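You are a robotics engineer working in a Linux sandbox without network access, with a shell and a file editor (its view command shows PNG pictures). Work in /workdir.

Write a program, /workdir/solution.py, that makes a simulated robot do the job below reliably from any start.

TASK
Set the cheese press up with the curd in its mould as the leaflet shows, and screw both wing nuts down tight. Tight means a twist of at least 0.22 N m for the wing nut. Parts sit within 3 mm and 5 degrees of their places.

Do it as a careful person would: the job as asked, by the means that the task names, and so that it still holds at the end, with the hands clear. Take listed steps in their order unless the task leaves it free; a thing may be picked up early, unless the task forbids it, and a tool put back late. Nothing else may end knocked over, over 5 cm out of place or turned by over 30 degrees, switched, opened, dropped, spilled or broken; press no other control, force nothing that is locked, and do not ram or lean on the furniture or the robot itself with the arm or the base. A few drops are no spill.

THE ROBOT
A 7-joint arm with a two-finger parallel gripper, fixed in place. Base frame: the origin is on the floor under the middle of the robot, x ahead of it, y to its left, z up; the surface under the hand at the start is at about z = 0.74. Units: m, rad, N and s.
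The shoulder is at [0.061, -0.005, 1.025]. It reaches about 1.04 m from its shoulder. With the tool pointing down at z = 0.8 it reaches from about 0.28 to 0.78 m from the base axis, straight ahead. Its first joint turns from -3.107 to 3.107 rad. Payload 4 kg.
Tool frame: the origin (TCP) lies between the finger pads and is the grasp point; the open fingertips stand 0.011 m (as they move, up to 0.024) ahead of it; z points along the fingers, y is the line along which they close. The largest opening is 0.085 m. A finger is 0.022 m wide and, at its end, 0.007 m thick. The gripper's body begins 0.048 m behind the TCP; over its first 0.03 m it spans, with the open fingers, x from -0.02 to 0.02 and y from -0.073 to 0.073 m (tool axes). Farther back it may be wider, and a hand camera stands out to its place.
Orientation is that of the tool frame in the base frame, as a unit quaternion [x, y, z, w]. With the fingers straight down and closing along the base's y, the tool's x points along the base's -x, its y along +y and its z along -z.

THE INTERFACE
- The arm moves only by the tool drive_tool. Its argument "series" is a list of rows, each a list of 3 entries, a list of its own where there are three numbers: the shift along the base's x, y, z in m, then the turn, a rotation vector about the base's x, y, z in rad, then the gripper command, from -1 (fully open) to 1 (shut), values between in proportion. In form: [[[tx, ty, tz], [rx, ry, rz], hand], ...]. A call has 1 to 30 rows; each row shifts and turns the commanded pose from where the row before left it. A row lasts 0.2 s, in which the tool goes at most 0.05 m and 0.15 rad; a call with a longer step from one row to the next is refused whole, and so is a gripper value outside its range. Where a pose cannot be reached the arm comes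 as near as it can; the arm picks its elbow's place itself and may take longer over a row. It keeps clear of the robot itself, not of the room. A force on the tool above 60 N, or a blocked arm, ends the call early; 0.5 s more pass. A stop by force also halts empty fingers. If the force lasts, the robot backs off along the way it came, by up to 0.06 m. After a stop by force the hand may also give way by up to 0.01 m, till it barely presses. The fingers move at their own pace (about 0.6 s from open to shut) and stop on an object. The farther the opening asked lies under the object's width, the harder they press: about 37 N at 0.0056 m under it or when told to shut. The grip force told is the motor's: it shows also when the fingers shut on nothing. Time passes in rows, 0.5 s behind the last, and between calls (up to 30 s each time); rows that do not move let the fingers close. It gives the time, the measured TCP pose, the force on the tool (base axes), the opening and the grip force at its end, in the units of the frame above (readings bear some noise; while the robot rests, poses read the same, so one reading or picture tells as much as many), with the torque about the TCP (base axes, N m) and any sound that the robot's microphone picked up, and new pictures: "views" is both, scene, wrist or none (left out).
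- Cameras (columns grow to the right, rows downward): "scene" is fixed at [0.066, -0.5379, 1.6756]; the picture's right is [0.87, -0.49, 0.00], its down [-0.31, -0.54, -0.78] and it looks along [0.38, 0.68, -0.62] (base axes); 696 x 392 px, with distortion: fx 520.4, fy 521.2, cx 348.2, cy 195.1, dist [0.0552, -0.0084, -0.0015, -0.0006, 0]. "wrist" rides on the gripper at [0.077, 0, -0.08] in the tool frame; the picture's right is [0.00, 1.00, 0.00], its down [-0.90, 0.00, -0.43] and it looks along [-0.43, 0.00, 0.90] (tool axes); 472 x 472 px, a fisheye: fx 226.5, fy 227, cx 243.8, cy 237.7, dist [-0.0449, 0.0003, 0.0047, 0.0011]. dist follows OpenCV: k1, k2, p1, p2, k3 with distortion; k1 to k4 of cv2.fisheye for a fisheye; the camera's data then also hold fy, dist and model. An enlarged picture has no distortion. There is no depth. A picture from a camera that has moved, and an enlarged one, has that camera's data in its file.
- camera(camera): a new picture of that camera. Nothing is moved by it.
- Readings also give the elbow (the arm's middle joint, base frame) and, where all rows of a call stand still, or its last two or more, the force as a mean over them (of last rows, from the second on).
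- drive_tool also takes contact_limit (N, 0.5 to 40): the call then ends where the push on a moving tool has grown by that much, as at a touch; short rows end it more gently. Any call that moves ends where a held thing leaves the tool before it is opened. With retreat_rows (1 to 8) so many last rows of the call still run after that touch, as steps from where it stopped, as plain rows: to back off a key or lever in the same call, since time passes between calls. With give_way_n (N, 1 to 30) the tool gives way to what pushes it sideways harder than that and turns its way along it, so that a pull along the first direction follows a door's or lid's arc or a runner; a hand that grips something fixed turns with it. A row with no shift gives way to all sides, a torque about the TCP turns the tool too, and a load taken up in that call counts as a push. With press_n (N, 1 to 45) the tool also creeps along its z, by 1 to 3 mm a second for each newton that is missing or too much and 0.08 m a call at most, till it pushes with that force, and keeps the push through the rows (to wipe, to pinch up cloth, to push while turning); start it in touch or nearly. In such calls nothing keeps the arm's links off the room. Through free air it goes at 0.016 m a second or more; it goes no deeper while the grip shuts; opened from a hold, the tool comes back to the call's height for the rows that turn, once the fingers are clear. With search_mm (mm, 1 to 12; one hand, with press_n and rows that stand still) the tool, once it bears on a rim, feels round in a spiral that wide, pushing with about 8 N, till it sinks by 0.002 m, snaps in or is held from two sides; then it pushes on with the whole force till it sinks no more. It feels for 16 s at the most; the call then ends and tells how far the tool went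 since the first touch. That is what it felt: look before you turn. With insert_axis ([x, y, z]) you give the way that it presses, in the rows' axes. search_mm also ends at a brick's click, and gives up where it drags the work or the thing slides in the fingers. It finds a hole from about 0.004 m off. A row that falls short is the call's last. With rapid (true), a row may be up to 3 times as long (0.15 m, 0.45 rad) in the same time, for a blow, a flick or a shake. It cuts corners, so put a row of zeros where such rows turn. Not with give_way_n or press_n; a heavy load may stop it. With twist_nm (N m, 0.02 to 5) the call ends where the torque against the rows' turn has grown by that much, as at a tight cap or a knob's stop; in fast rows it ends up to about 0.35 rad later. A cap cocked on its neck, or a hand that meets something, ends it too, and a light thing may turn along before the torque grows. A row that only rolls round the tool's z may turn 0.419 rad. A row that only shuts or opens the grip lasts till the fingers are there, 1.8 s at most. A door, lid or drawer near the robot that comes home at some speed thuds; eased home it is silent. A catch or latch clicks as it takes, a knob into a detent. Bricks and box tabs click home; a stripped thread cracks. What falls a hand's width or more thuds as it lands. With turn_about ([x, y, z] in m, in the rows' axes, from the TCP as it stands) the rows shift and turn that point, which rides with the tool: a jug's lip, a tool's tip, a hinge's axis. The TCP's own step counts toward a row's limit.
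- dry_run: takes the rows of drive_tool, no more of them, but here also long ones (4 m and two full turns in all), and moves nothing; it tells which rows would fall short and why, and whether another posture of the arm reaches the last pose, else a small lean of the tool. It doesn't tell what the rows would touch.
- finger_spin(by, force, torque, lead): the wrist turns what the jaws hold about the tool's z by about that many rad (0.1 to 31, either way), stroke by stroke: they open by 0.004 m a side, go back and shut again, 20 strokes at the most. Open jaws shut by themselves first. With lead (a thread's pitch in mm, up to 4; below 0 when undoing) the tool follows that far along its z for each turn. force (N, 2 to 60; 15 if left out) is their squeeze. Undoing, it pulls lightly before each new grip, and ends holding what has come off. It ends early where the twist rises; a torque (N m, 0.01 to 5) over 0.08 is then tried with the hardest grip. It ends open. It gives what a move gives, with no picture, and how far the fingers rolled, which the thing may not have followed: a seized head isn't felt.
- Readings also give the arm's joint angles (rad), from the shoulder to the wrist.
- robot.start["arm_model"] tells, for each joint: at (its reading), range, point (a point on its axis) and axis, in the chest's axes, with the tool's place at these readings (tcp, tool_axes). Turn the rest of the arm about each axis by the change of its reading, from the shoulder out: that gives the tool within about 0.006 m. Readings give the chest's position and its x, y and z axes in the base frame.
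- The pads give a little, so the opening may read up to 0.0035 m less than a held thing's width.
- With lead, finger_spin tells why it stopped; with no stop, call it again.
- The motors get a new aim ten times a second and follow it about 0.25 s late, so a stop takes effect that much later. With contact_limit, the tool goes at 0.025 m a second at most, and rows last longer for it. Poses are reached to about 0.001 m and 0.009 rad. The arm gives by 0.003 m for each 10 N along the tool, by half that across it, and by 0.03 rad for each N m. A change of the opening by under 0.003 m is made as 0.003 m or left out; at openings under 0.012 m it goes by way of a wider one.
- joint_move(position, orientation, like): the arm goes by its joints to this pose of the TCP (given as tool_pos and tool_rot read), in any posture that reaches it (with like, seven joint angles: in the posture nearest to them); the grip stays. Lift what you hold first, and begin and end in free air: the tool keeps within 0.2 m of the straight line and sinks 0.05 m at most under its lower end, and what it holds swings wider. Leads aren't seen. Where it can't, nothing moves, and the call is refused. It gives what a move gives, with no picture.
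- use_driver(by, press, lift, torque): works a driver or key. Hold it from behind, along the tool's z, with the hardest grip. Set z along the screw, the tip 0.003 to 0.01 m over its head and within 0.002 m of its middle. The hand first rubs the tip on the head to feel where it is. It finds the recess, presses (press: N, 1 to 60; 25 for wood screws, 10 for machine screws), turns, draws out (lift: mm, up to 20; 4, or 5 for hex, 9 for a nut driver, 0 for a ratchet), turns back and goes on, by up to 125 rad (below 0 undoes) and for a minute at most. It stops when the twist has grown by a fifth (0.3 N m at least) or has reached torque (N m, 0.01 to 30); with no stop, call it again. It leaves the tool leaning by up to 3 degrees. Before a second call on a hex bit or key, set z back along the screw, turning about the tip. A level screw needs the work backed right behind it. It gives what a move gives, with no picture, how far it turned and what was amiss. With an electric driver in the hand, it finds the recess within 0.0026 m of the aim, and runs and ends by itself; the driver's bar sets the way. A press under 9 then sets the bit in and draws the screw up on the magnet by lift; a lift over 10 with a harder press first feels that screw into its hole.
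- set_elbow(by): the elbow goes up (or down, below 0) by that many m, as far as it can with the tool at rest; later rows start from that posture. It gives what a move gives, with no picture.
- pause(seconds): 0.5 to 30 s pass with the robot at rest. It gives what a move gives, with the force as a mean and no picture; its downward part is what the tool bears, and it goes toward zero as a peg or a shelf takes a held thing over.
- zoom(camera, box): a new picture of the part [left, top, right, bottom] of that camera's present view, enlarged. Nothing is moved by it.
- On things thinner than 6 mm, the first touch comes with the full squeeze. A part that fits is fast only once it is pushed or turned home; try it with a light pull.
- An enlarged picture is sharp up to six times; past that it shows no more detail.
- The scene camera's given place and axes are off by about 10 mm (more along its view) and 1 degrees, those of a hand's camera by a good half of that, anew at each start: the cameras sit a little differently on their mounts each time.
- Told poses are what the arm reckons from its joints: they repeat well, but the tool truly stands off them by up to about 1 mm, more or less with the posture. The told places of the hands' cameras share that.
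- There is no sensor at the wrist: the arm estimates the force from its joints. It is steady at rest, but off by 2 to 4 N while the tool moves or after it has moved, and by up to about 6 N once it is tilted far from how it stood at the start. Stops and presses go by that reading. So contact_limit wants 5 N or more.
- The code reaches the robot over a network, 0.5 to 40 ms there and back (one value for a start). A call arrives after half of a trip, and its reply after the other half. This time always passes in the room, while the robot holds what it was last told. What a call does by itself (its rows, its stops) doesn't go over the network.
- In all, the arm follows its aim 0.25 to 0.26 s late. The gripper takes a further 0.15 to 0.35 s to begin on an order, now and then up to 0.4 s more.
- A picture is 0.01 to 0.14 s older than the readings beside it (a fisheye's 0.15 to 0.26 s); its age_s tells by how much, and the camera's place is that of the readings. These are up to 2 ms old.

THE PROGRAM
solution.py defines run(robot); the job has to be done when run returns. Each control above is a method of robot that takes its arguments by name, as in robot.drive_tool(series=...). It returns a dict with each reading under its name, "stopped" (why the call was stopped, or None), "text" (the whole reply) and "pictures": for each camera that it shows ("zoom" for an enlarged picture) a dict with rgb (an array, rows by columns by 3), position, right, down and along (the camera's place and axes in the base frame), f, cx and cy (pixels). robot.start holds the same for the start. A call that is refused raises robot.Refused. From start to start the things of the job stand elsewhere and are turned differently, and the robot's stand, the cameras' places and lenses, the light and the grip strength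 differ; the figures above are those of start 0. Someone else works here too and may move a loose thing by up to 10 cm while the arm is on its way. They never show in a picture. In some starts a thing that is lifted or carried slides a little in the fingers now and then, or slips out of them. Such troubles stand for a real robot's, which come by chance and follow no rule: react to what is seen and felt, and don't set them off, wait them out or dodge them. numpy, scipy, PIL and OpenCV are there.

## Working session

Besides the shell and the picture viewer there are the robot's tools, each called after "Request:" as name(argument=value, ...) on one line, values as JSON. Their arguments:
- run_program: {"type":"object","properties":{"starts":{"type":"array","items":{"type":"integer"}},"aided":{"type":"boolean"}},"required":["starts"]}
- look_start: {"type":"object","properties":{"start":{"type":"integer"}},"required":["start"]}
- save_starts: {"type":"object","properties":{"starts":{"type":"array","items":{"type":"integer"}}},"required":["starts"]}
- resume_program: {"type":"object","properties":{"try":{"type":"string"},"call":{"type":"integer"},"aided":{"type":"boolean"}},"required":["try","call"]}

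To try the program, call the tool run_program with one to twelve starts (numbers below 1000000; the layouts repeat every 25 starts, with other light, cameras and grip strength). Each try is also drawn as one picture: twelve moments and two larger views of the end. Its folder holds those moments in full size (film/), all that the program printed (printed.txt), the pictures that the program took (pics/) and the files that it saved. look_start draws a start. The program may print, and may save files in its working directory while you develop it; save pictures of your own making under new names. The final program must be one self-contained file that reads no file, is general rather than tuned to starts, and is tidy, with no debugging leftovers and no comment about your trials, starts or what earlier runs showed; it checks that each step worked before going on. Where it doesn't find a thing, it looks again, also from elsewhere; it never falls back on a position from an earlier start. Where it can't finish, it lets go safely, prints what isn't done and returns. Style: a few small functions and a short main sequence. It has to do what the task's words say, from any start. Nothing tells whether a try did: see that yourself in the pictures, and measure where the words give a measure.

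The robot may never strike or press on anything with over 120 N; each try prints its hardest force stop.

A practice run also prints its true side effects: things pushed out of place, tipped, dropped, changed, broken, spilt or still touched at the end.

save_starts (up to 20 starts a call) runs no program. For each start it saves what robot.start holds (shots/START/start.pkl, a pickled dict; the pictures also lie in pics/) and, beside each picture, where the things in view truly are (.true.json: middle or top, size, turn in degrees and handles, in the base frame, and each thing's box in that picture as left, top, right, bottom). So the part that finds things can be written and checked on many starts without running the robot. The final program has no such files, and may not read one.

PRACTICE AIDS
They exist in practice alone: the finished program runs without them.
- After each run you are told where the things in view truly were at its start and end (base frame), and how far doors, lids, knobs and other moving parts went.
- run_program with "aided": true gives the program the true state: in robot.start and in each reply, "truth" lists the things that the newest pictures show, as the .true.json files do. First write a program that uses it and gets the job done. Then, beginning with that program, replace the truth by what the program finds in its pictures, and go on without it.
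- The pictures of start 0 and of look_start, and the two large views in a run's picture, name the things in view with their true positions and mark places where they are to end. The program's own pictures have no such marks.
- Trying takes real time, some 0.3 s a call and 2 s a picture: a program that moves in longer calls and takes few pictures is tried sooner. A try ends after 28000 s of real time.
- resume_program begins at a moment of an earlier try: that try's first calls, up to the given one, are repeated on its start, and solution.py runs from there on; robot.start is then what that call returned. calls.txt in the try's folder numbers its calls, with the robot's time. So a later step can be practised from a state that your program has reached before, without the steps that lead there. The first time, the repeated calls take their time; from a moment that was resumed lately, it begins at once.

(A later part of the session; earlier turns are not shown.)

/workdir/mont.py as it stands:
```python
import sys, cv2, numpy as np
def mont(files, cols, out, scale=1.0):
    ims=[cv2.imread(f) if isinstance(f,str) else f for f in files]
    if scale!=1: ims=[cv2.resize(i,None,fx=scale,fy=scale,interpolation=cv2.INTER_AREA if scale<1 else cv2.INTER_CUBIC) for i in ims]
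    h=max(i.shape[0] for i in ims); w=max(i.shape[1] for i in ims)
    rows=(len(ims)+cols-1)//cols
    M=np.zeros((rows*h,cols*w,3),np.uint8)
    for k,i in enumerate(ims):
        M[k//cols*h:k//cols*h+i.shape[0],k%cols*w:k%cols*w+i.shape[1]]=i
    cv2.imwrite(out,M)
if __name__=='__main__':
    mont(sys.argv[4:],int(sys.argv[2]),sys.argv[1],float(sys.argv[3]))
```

View /tmp/a.png

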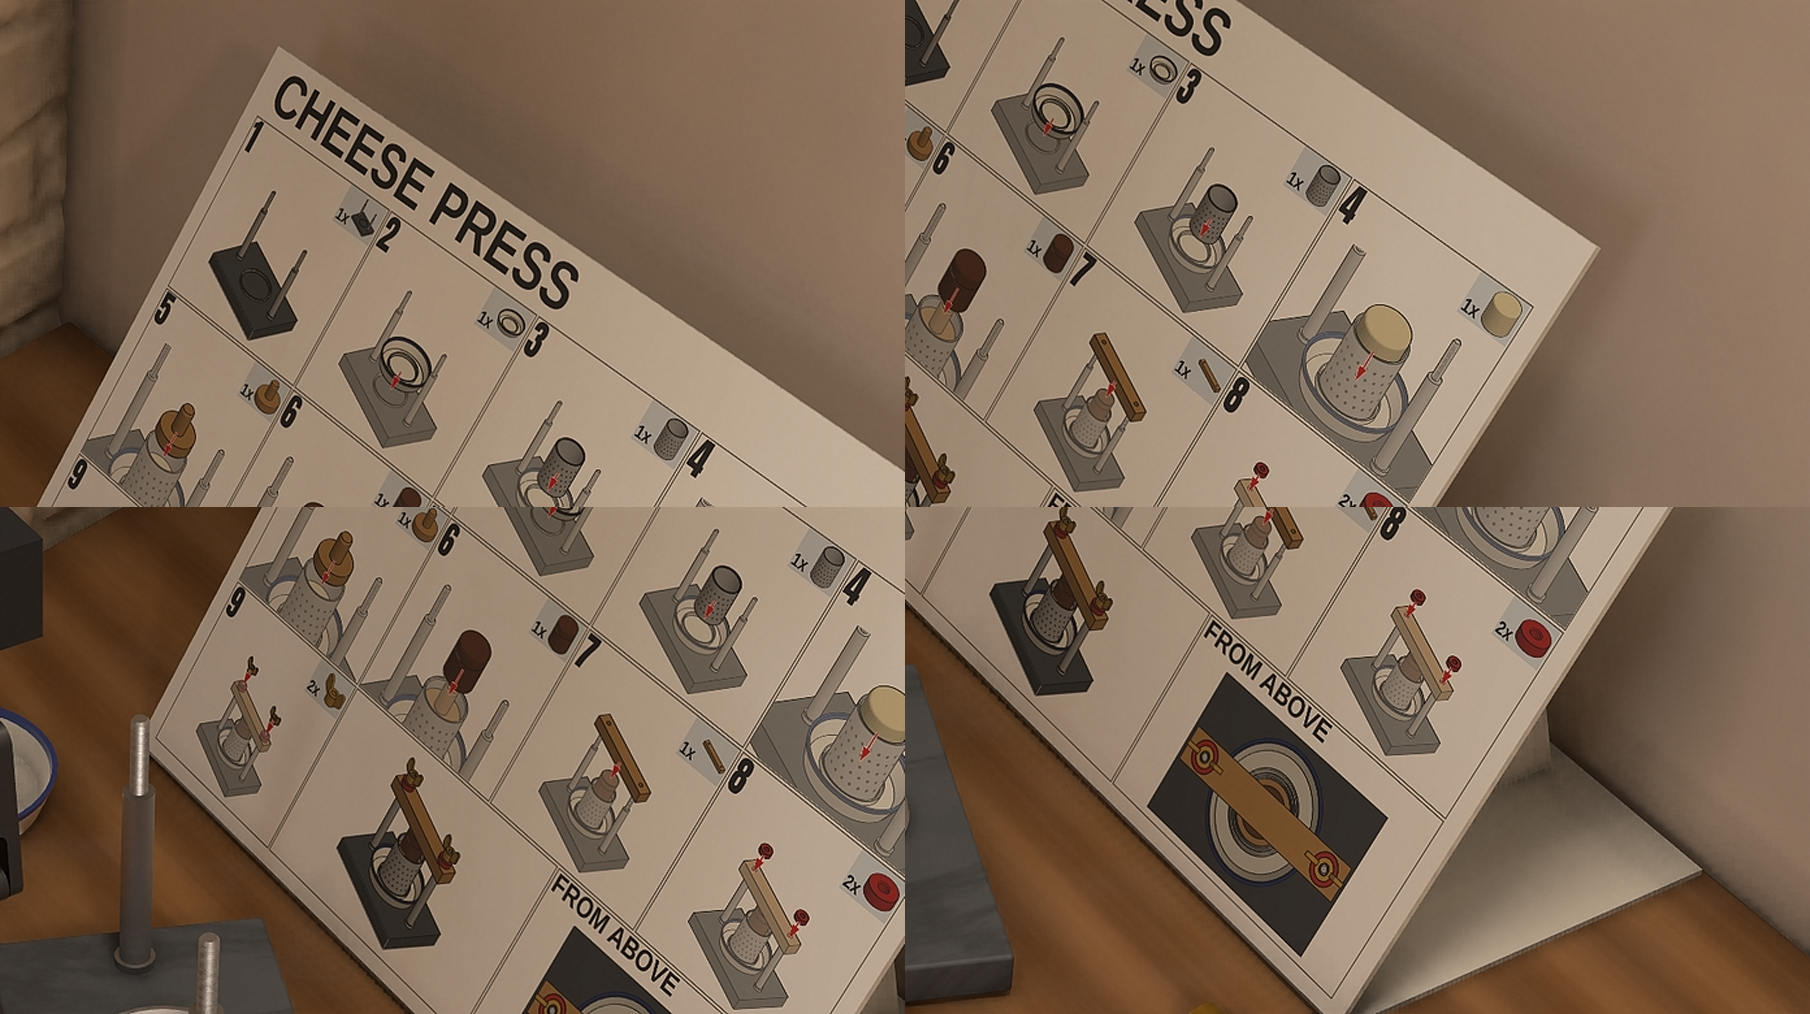

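View /tmp/b.png

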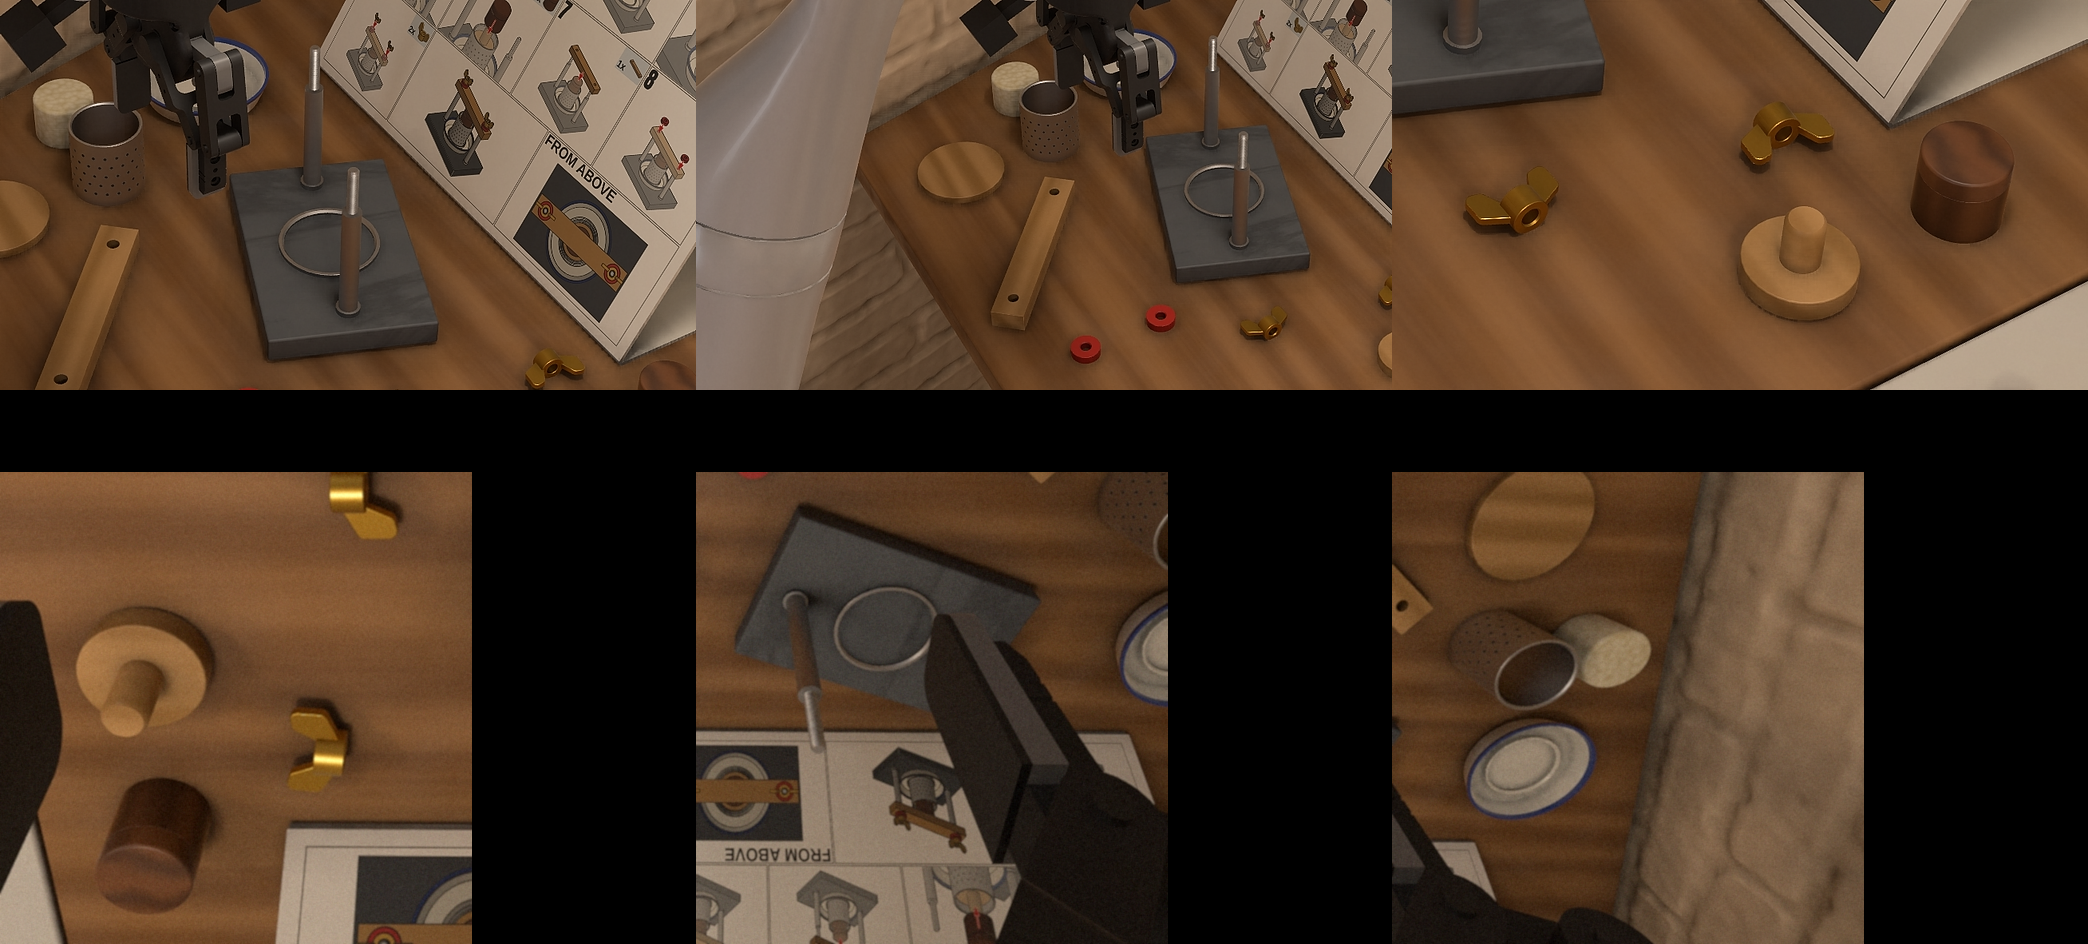

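```bash
cd /workdir; cat > lst.py <<'E'
import json,pickle,sys,os
for s in sorted(map(int,os.listdir('shots'))):
    st=pickle.load(open(f'shots/{s}/start.pkl','rb'))
    print('== start',s, st['tool_pos'], st['tool_rot'], st['joint angles'], st['chest position'], st['pictures']['scene']['position'])
    seen={}
    for c in ('scene','wrist'):
        for t in json.load(open(f'shots/{s}/pics/000_{c}.true.json'))['things']:
            seen[(t['name'],tuple(t['centre']))]=t
    for t in seen.values():
        print('  ',t['name'],t['centre'],t.get('size'),t.get('yaw'),t.get('tilt'),t.get('foot_top_z'))
E
python3 lst.py; python3 mont.py /tmp/a.png 3 1 shots/{1,2,3,4,5,6,7,8,9,10,11,12}/pics/000_scene.png;  python3 mont.py /tmp/b.png 4 1 shots/{1,2,3,4,5,6,7,8,9,10,11,12}/pics/000_wrist.png
```

```text
== start 0 [0.4431, 0.2154, 1.0163] [-0.001, 1.0, -0.001, 0.0] [0.105, 0.403, -0.593, 1.524, 0.23, 1.285, 2.417] [0.0001, 0.0001, 1.025] [ 0.066  -0.5379  1.6756]
   press base [0.631, 0.327, 0.816] [0.19, 0.124, 0.152] 69.0 0 [0.74, 0.892]
   whey dish [0.654, 0.563, 0.751] [0.108, 0.108, 0.022] 24.0 0 [0.74, 0.762]
   cheese mould [0.531, 0.499, 0.77] [0.057, 0.057, 0.06] 93.0 0 [0.74, 0.8]
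   curd [0.53, 0.576, 0.759] [0.049, 0.049, 0.038] 83.0 0 [0.74, 0.778]
   follower disc [0.663, 0.083, 0.758] [0.051, 0.051, 0.036] -93.0 0 [0.74, 0.776]
   pusher block [0.747, 0.079, 0.758] [0.04, 0.04, 0.036] 134.0 0 [0.74, 0.776]
   press bar [0.445, 0.359, 0.749] [0.184, 0.03, 0.018] -131.0 0 [0.74, 0.758]
   thick washer [0.504, 0.23, 0.744] [0.025, 0.025, 0.008] 14.0 0 [0.74, 0.748]
   thick washer [0.43, 0.23, 0.744] [0.025, 0.025, 0.008] -140.0 0 [0.74, 0.748]
   wing nut [0.705, 0.149, 0.748] [0.042, 0.017, 0.023] -6.0 90 [0.74, 0.757]
   wing nut [0.579, 0.175, 0.748] [0.042, 0.017, 0.023] -180.0 90 [0.74, 0.757]
   curd board [0.433, 0.5, 0.744] [0.086, 0.086, 0.008] 90.0 0 [0.74, 0.748]
   tea towel [0.57, -0.107, 0.76] None None None None
== start 1 [0.489, 0.1473, 0.9934] [-0.001, 1.0, 0.0, 0.0] [-0.195, 0.517, -0.824, 1.524, 0.389, 1.272, 2.464] [0.0, 0.0, 1.0249] [ 0.3226 -0.3334  1.3559]
   press base [0.637, 0.363, 0.816] [0.19, 0.124, 0.152] 64.0 0 [0.74, 0.892]
   whey dish [0.66, 0.55, 0.751] [0.108, 0.108, 0.022] -90.0 0 [0.74, 0.762]
   cheese mould [0.539, 0.526, 0.77] [0.057, 0.057, 0.06] -83.0 0 [0.74, 0.8]
   curd [0.67, 0.656, 0.759] [0.049, 0.049, 0.038] 80.0 0 [0.74, 0.778]
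   follower disc [0.659, 0.133, 0.758] [0.051, 0.051, 0.036] 127.0 0 [0.74, 0.776]
   pusher block [0.584, 0.18, 0.758] [0.04, 0.04, 0.036] -98.0 0 [0.74, 0.776]
   press bar [0.432, 0.361, 0.749] [0.184, 0.03, 0.018] -117.0 0 [0.74, 0.758]
   thick washer [0.496, 0.132, 0.744] [0.025, 0.025, 0.008] -12.0 0 [0.74, 0.748]
   thick washer [0.384, 0.215, 0.744] [0.025, 0.025, 0.008] -92.0 0 [0.74, 0.748]
   wing nut [0.473, 0.225, 0.748] [0.042, 0.017, 0.023] 165.0 90 [0.74, 0.757]
   wing nut [0.427, 0.103, 0.748] [0.042, 0.017, 0.023] -147.0 90 [0.74, 0.757]
   tea towel [0.57, -0.057, 0.76] None None None None
== start 2 [0.474, 0.2572, 1.0303] [0.0, 1.0, 0.0, 0.0] [0.318, 0.475, -0.386, 1.328, 0.175, 1.374, 2.443] [0.0001, -0.0001, 1.0247] [ 0.1882 -0.3242  1.3991]
   press base [0.578, 0.336, 0.816] [0.19, 0.124, 0.152] -172.0 0 [0.74, 0.892]
   whey dish [0.547, 0.526, 0.751] [0.108, 0.108, 0.022] -21.0 0 [0.74, 0.762]
   cheese mould [0.543, 0.647, 0.77] [0.057, 0.057, 0.06] -71.0 0 [0.74, 0.8]
   curd [0.367, 0.524, 0.764] [0.049, 0.049, 0.038] 9.0 15 [0.737, 0.791]
   follower disc [0.435, 0.301, 0.758] [0.051, 0.051, 0.036] 0.0 0 [0.74, 0.776]
   pusher block [0.454, 0.21, 0.758] [0.04, 0.04, 0.036] 90.0 0 [0.74, 0.776]
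   press bar [0.351, 0.32, 0.749] [0.184, 0.03, 0.018] 75.0 0 [0.74, 0.758]
   thick washer [0.427, 0.387, 0.744] [0.025, 0.025, 0.008] 177.0 0 [0.74, 0.748]
   thick washer [0.597, 0.153, 0.744] [0.025, 0.025, 0.008] 46.0 0 [0.74, 0.748]
   wing nut [0.597, 0.215, 0.748] [0.042, 0.017, 0.023] -62.0 90 [0.74, 0.757]
   wing nut [0.679, 0.125, 0.748] [0.042, 0.017, 0.023] -125.0 90 [0.74, 0.757]
   curd board [0.397, 0.476, 0.744] [0.086, 0.086, 0.008] 84.0 0 [0.74, 0.748]
   cheese press leaflet [0.799, 0.407, 0.873] [0.42, 0.193, 0.265] -91.0 0 [0.74, 1.005]
   tea towel [0.519, -0.057, 0.76] None None None None
== start 3 [0.1863, 0.3936, 1.0691] [0.001, 1.0, 0.0, 0.0] [1.251, 0.248, -0.005, 1.496, 0.002, 1.398, 1.881] [-0.0002, -0.0001, 1.0246] [ 0.131  -0.1679  1.5656]
   press base [0.538, 0.272, 0.816] [0.19, 0.124, 0.152] -95.0 0 [0.74, 0.892]
   whey dish [0.723, 0.544, 0.751] [0.108, 0.108, 0.022] 171.0 0 [0.74, 0.762]
   cheese mould [0.527, 0.546, 0.77] [0.057, 0.057, 0.06] 35.0 0 [0.74, 0.8]
   curd [0.408, 0.247, 0.759] [0.049, 0.049, 0.038] -4.0 0 [0.74, 0.778]
   follower disc [0.602, 0.125, 0.758] [0.051, 0.051, 0.036] -12.0 0 [0.74, 0.776]
   pusher block [0.498, 0.098, 0.758] [0.04, 0.04, 0.036] -154.0 0 [0.74, 0.776]
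   press bar [0.347, 0.247, 0.749] [0.184, 0.03, 0.018] 92.0 0 [0.74, 0.758]
   thick washer [0.654, 0.195, 0.744] [0.025, 0.025, 0.008] -173.0 0 [0.74, 0.748]
   thick washer [0.446, 0.023, 0.744] [0.025, 0.025, 0.008] 180.0 0 [0.74, 0.748]
   wing nut [0.414, 0.16, 0.748] [0.042, 0.017, 0.023] -100.0 90 [0.74, 0.757]
   wing nut [0.542, 0.03, 0.748] [0.042, 0.017, 0.023] -133.0 90 [0.74, 0.757]
   curd board [0.383, 0.45, 0.744] [0.086, 0.086, 0.008] 90.0 0 [0.74, 0.748]
== start 4 [0.5238, 0.0129, 1.0327] [-0.001, 1.0, 0.0, 0.0] [-0.62, 0.648, -1.187, 1.393, 0.595, 1.489, 2.606] [0.0001, 0.0, 1.0248] [0.165  0.1658 1.7194]
   press base [0.579, 0.312, 0.816] [0.19, 0.124, 0.152] -69.0 0 [0.74, 0.892]
   whey dish [0.632, 0.601, 0.751] [0.108, 0.108, 0.022] -8.0 0 [0.74, 0.762]
   cheese mould [0.544, 0.476, 0.77] [0.057, 0.057, 0.06] 163.0 0 [0.74, 0.8]
   curd [0.474, 0.595, 0.759] [0.049, 0.049, 0.038] 136.0 0 [0.74, 0.778]
   follower disc [0.689, 0.074, 0.758] [0.051, 0.051, 0.036] -88.0 0 [0.74, 0.776]
   pusher block [0.711, 0.341, 0.758] [0.04, 0.04, 0.036] 78.0 0 [0.74, 0.776]
   press bar [0.442, 0.281, 0.749] [0.184, 0.03, 0.018] 98.0 0 [0.74, 0.758]
   thick washer [0.574, 0.1, 0.744] [0.025, 0.025, 0.008] 103.0 0 [0.74, 0.748]
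   thick washer [0.391, 0.151, 0.744] [0.025, 0.025, 0.008] -32.0 0 [0.74, 0.748]
   wing nut [0.504, 0.132, 0.748] [0.042, 0.017, 0.023] -24.0 90 [0.74, 0.757]
   wing nut [0.403, 0.076, 0.748] [0.042, 0.017, 0.023] -104.0 90 [0.74, 0.757]
   tea towel [0.57, -0.107, 0.76] None None None None
   blue mailer left inner wall [0.509, -0.303, 0.741] None None None None
   fudge box [0.685, -0.295, 0.75] [0.09, 0.048, 0.02] -2.0 0 [0.74, 0.76]
== start 5 [0.2139, 0.425, 1.0626] [0.0, 1.0, 0.0, 0.0] [1.225, 0.344, 0.007, 1.384, -0.003, 1.415, 1.925] [-0.0001, 0.0002, 1.0247] [ 0.1464 -0.0924  1.4445]
   press base [0.552, 0.416, 0.816] [0.19, 0.124, 0.152] -86.0 0 [0.74, 0.892]
   whey dish [0.594, 0.608, 0.751] [0.108, 0.108, 0.022] -101.0 0 [0.74, 0.762]
   cheese mould [0.48, 0.621, 0.77] [0.057, 0.057, 0.06] 95.0 0 [0.74, 0.8]
   curd [0.402, 0.345, 0.759] [0.049, 0.049, 0.038] 0.0 0 [0.74, 0.778]
   follower disc [0.636, 0.208, 0.758] [0.051, 0.051, 0.036] -91.0 0 [0.74, 0.776]
   pusher block [0.446, 0.181, 0.758] [0.04, 0.04, 0.036] 60.0 0 [0.74, 0.776]
   press bar [0.47, 0.261, 0.749] [0.184, 0.03, 0.018] -173.0 0 [0.74, 0.758]
   thick washer [0.419, 0.474, 0.744] [0.025, 0.025, 0.008] -128.0 0 [0.74, 0.748]
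   thick washer [0.609, 0.281, 0.744] [0.025, 0.025, 0.008] 127.0 0 [0.74, 0.748]
   wing nut [0.368, 0.181, 0.748] [0.042, 0.017, 0.023] 87.0 90 [0.74, 0.757]
   wing nut [0.406, 0.124, 0.748] [0.042, 0.017, 0.023] 167.0 90 [0.74, 0.757]
   curd board [0.383, 0.6, 0.744] [0.086, 0.086, 0.008] 90.0 0 [0.74, 0.748]
== start 6 [0.4826, 0.2495, 1.0517] [0.0, 1.0, 0.0, 0.0] [0.281, 0.478, -0.421, 1.258, 0.19, 1.443, 2.457] [0.0, 0.0, 1.0249] [ 0.1318 -0.267   1.3933]
   press base [0.558, 0.382, 0.816] [0.19, 0.124, 0.152] 107.0 0 [0.74, 0.892]
   whey dish [0.606, 0.604, 0.751] [0.108, 0.108, 0.022] 100.0 0 [0.74, 0.762]
   cheese mould [0.48, 0.562, 0.77] [0.057, 0.057, 0.06] -99.0 0 [0.74, 0.8]
   curd [0.348, 0.541, 0.767] [0.049, 0.049, 0.038] -94.0 0 [0.748, 0.786]
   follower disc [0.618, 0.197, 0.758] [0.051, 0.051, 0.036] 86.0 0 [0.74, 0.776]
   pusher block [0.415, 0.138, 0.758] [0.04, 0.04, 0.036] -146.0 0 [0.74, 0.776]
   press bar [0.413, 0.384, 0.749] [0.184, 0.03, 0.018] 89.0 0 [0.74, 0.758]
   thick washer [0.519, 0.142, 0.744] [0.025, 0.025, 0.008] -60.0 0 [0.74, 0.748]
   thick washer [0.758, 0.125, 0.744] [0.025, 0.025, 0.008] 75.0 0 [0.74, 0.748]
   wing nut [0.34, 0.175, 0.748] [0.042, 0.017, 0.023] -93.0 90 [0.74, 0.757]
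   wing nut [0.347, 0.233, 0.748] [0.042, 0.017, 0.023] -9.0 90 [0.74, 0.757]
   cheese press leaflet [0.797, 0.38, 0.873] [0.42, 0.193, 0.265] -90.0 0 [0.74, 1.005]
   tea towel [0.52, -0.057, 0.76] None None None None
   curd board [0.383, 0.55, 0.744] [0.086, 0.086, 0.008] 90.0 0 [0.74, 0.748]
== start 7 [0.2612, 0.3855, 1.0325] [0.001, 1.0, 0.0, 0.0] [1.087, 0.318, 0.002, 1.518, 0.0, 1.306, 2.054] [0.0001, -0.0001, 1.0249] [ 0.0865 -0.2202  1.536 ]
   press base [0.585, 0.269, 0.816] [0.19, 0.124, 0.152] -87.0 0 [0.74, 0.892]
   whey dish [0.595, 0.48, 0.751] [0.108, 0.108, 0.022] -101.0 0 [0.74, 0.762]
   cheese mould [0.455, 0.545, 0.77] [0.057, 0.057, 0.06] -12.0 0 [0.74, 0.8]
   curd [0.439, 0.459, 0.764] [0.049, 0.049, 0.038] 48.0 14 [0.737, 0.791]
   follower disc [0.608, 0.076, 0.758] [0.051, 0.051, 0.036] -169.0 0 [0.74, 0.776]
   pusher block [0.632, -0.007, 0.758] [0.04, 0.04, 0.036] -140.0 0 [0.74, 0.776]
   press bar [0.398, 0.298, 0.749] [0.184, 0.03, 0.018] -61.0 0 [0.74, 0.758]
   thick washer [0.433, 0.094, 0.744] [0.025, 0.025, 0.008] -145.0 0 [0.74, 0.748]
   thick washer [0.454, 0.036, 0.744] [0.025, 0.025, 0.008] -26.0 0 [0.74, 0.748]
   wing nut [0.495, 0.121, 0.748] [0.042, 0.017, 0.023] -165.0 90 [0.74, 0.757]
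   wing nut [0.535, 0.044, 0.748] [0.042, 0.017, 0.023] -70.0 90 [0.74, 0.757]
   curd board [0.383, 0.45, 0.744] [0.086, 0.086, 0.008] 90.0 0 [0.74, 0.748]
== start 8 [0.1133, 0.4452, 1.029] [-0.001, 1.0, 0.003, 0.001] [1.428, 0.349, -0.031, 1.487, 0.014, 1.302, 1.681] [-0.0001, 0.0001, 1.0247] [0.138  0.0062 1.6635]
   press base [0.629, 0.418, 0.816] [0.19, 0.124, 0.152] -90.0 0 [0.74, 0.892]
   whey dish [0.662, 0.644, 0.751] [0.108, 0.108, 0.022] -176.0 0 [0.74, 0.762]
   cheese mould [0.479, 0.49, 0.77] [0.057, 0.057, 0.06] -66.0 0 [0.74, 0.8]
   curd [0.469, 0.589, 0.767] [0.049, 0.049, 0.038] -167.0 0 [0.748, 0.786]
   follower disc [0.647, 0.252, 0.758] [0.051, 0.051, 0.036] -131.0 0 [0.74, 0.776]
   pusher block [0.488, 0.283, 0.758] [0.04, 0.04, 0.036] -168.0 0 [0.74, 0.776]
   press bar [0.401, 0.429, 0.749] [0.184, 0.03, 0.018] -88.0 0 [0.74, 0.758]
   thick washer [0.77, 0.165, 0.744] [0.025, 0.025, 0.008] 17.0 0 [0.74, 0.748]
   thick washer [0.489, 0.342, 0.744] [0.025, 0.025, 0.008] -102.0 0 [0.74, 0.748]
   wing nut [0.571, 0.263, 0.748] [0.042, 0.017, 0.023] 83.0 90 [0.74, 0.757]
   wing nut [0.431, 0.223, 0.748] [0.042, 0.017, 0.023] 9.0 90 [0.74, 0.757]
== start 9 [0.2405, -0.3919, 1.0822] [0.0, 1.0, 0.0, 0.0] [-1.14, 0.288, 0.003, 1.4, -0.002, 1.454, -1.998] [-0.0, -0.0, 1.0249] [-0.1991 -0.1891  1.4732]
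   press base [0.312, -0.576, 0.816] [0.19, 0.124, 0.152] 180.0 0 [0.74, 0.892]
   whey dish [0.487, -0.667, 0.751] [0.108, 0.108, 0.022] 179.0 0 [0.74, 0.762]
   cheese mould [0.399, -0.45, 0.77] [0.057, 0.057, 0.06] 157.0 0 [0.74, 0.8]
   curd [0.468, -0.545, 0.759] [0.049, 0.049, 0.038] -112.0 0 [0.74, 0.778]
   follower disc [0.251, -0.702, 0.758] [0.051, 0.051, 0.036] 98.0 0 [0.74, 0.776]
   pusher block [0.319, -0.464, 0.758] [0.04, 0.04, 0.036] 21.0 0 [0.74, 0.776]
   press bar [0.579, -0.478, 0.749] [0.184, 0.03, 0.018] 94.0 0 [0.74, 0.758]
   thick washer [0.174, -0.577, 0.744] [0.025, 0.025, 0.008] -161.0 0 [0.74, 0.748]
   thick washer [0.295, -0.405, 0.744] [0.025, 0.025, 0.008] 2.0 0 [0.74, 0.748]
   wing nut [0.065, -0.481, 0.748] [0.042, 0.017, 0.023] 145.0 90 [0.74, 0.757]
   wing nut [0.071, -0.384, 0.748] [0.042, 0.017, 0.023] -19.0 90 [0.74, 0.757]
   curd board [0.5, -0.433, 0.744] [0.086, 0.086, 0.008] 0.0 0 [0.74, 0.748]
== start 10 [0.5065, -0.1119, 1.0626] [0.0, 1.0, 0.001, 0.0] [0.105, 0.382, 0.538, 1.368, -0.195, 1.442, -2.714] [-0.0001, 0.0001, 1.0248] [ 0.1374 -0.3506  1.4513]
   press base [0.539, 0.271, 0.816] [0.19, 0.124, 0.152] -91.0 0 [0.74, 0.892]
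   whey dish [0.591, 0.49, 0.751] [0.108, 0.108, 0.022] -98.0 0 [0.74, 0.762]
   cheese mould [0.476, 0.492, 0.77] [0.057, 0.057, 0.06] -81.0 0 [0.74, 0.8]
   curd [0.338, 0.495, 0.763] [0.049, 0.049, 0.038] 134.0 11 [0.739, 0.786]
   follower disc [0.59, 0.111, 0.758] [0.051, 0.051, 0.036] 83.0 0 [0.74, 0.776]
   pusher block [0.625, 0.035, 0.758] [0.04, 0.04, 0.036] -53.0 0 [0.74, 0.776]
   press bar [0.388, 0.258, 0.749] [0.184, 0.03, 0.018] -90.0 0 [0.74, 0.758]
   thick washer [0.436, 0.361, 0.744] [0.025, 0.025, 0.008] -17.0 0 [0.74, 0.748]
   thick washer [0.563, 0.022, 0.744] [0.025, 0.025, 0.008] -10.0 0 [0.74, 0.748]
   wing nut [0.408, 0.052, 0.748] [0.042, 0.017, 0.023] 88.0 90 [0.74, 0.757]
   wing nut [0.482, 0.111, 0.748] [0.042, 0.017, 0.023] 65.0 90 [0.74, 0.757]
   tea towel [0.52, -0.157, 0.76] None None None None
   blue mailer left inner wall [0.459, -0.353, 0.741] None None None None
   fudge box [0.635, -0.345, 0.75] [0.09, 0.048, 0.02] -2.0 0 [0.74, 0.76]
   blue mailer left wall top [0.459, -0.388, 0.741] None None None None
== start 11 [0.4647, 0.0863, 1.0232] [-0.001, 1.0, 0.0, 0.0] [-0.525, 0.497, -1.127, 1.583, 0.457, 1.356, 2.487] [-0.0001, -0.0001, 1.0247] [0.2819 0.5186 1.7396]
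   press base [0.576, 0.364, 0.816] [0.19, 0.124, 0.152] -18.0 0 [0.74, 0.892]
   whey dish [0.61, 0.615, 0.751] [0.108, 0.108, 0.022] -41.0 0 [0.74, 0.762]
   cheese mould [0.457, 0.581, 0.77] [0.057, 0.057, 0.06] -88.0 0 [0.74, 0.8]
   curd [0.396, 0.44, 0.765] [0.049, 0.049, 0.038] 41.0 18 [0.738, 0.791]
   follower disc [0.604, 0.107, 0.758] [0.051, 0.051, 0.036] 95.0 0 [0.74, 0.776]
   pusher block [0.537, 0.138, 0.758] [0.04, 0.04, 0.036] 98.0 0 [0.74, 0.776]
   press bar [0.392, 0.274, 0.749] [0.184, 0.03, 0.018] -98.0 0 [0.74, 0.758]
   thick washer [0.522, 0.5, 0.744] [0.025, 0.025, 0.008] -40.0 0 [0.74, 0.748]
   thick washer [0.469, 0.188, 0.744] [0.025, 0.025, 0.008] 156.0 0 [0.74, 0.748]
   wing nut [0.667, 0.183, 0.748] [0.042, 0.017, 0.023] -87.0 90 [0.74, 0.757]
   wing nut [0.381, 0.121, 0.748] [0.042, 0.017, 0.023] -124.0 90 [0.74, 0.757]
   tea towel [0.52, -0.057, 0.76] None None None None
   blue mailer left inner wall [0.459, -0.253, 0.741] None None None None
== start 12 [0.5188, -0.0564, 0.9967] [-0.001, 1.0, 0.0, 0.0] [0.387, 0.475, 0.791, 1.527, -0.346, 1.285, -2.695] [0.0001, -0.0001, 1.0248] [0.2579 0.2179 1.7217]
   press base [0.552, 0.41, 0.816] [0.19, 0.124, 0.152] 168.0 0 [0.74, 0.892]
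   whey dish [0.617, 0.569, 0.751] [0.108, 0.108, 0.022] 6.0 0 [0.74, 0.762]
   cheese mould [0.491, 0.614, 0.77] [0.057, 0.057, 0.06] -123.0 0 [0.74, 0.8]
   curd [0.335, 0.585, 0.763] [0.049, 0.049, 0.038] 159.0 13 [0.738, 0.788]
   follower disc [0.586, 0.225, 0.758] [0.051, 0.051, 0.036] -87.0 0 [0.74, 0.776]
   pusher block [0.361, 0.187, 0.758] [0.04, 0.04, 0.036] 55.0 0 [0.74, 0.776]
   press bar [0.408, 0.36, 0.749] [0.184, 0.03, 0.018] 85.0 0 [0.74, 0.758]
   thick washer [0.646, 0.234, 0.744] [0.025, 0.025, 0.008] -26.0 0 [0.74, 0.748]
   thick washer [0.463, 0.194, 0.744] [0.025, 0.025, 0.008] -40.0 0 [0.74, 0.748]
   wing nut [0.707, 0.139, 0.748] [0.042, 0.017, 0.023] 11.0 90 [0.74, 0.757]
   wing nut [0.466, 0.119, 0.748] [0.042, 0.017, 0.023] -138.0 90 [0.74, 0.757]
   tea towel [0.52, -0.057, 0.76] None None None None
   blue mailer left inner wall [0.459, -0.253, 0.741] None None None None
   fudge box [0.635, -0.245, 0.75] [0.09, 0.048, 0.02] -2.0 0 [0.74, 0.76]
   blue mailer left wall top [0.459, -0.288, 0.741] None None None None
   blue mailer left outer wall [0.459, -0.324, 0.741] None None None None
```

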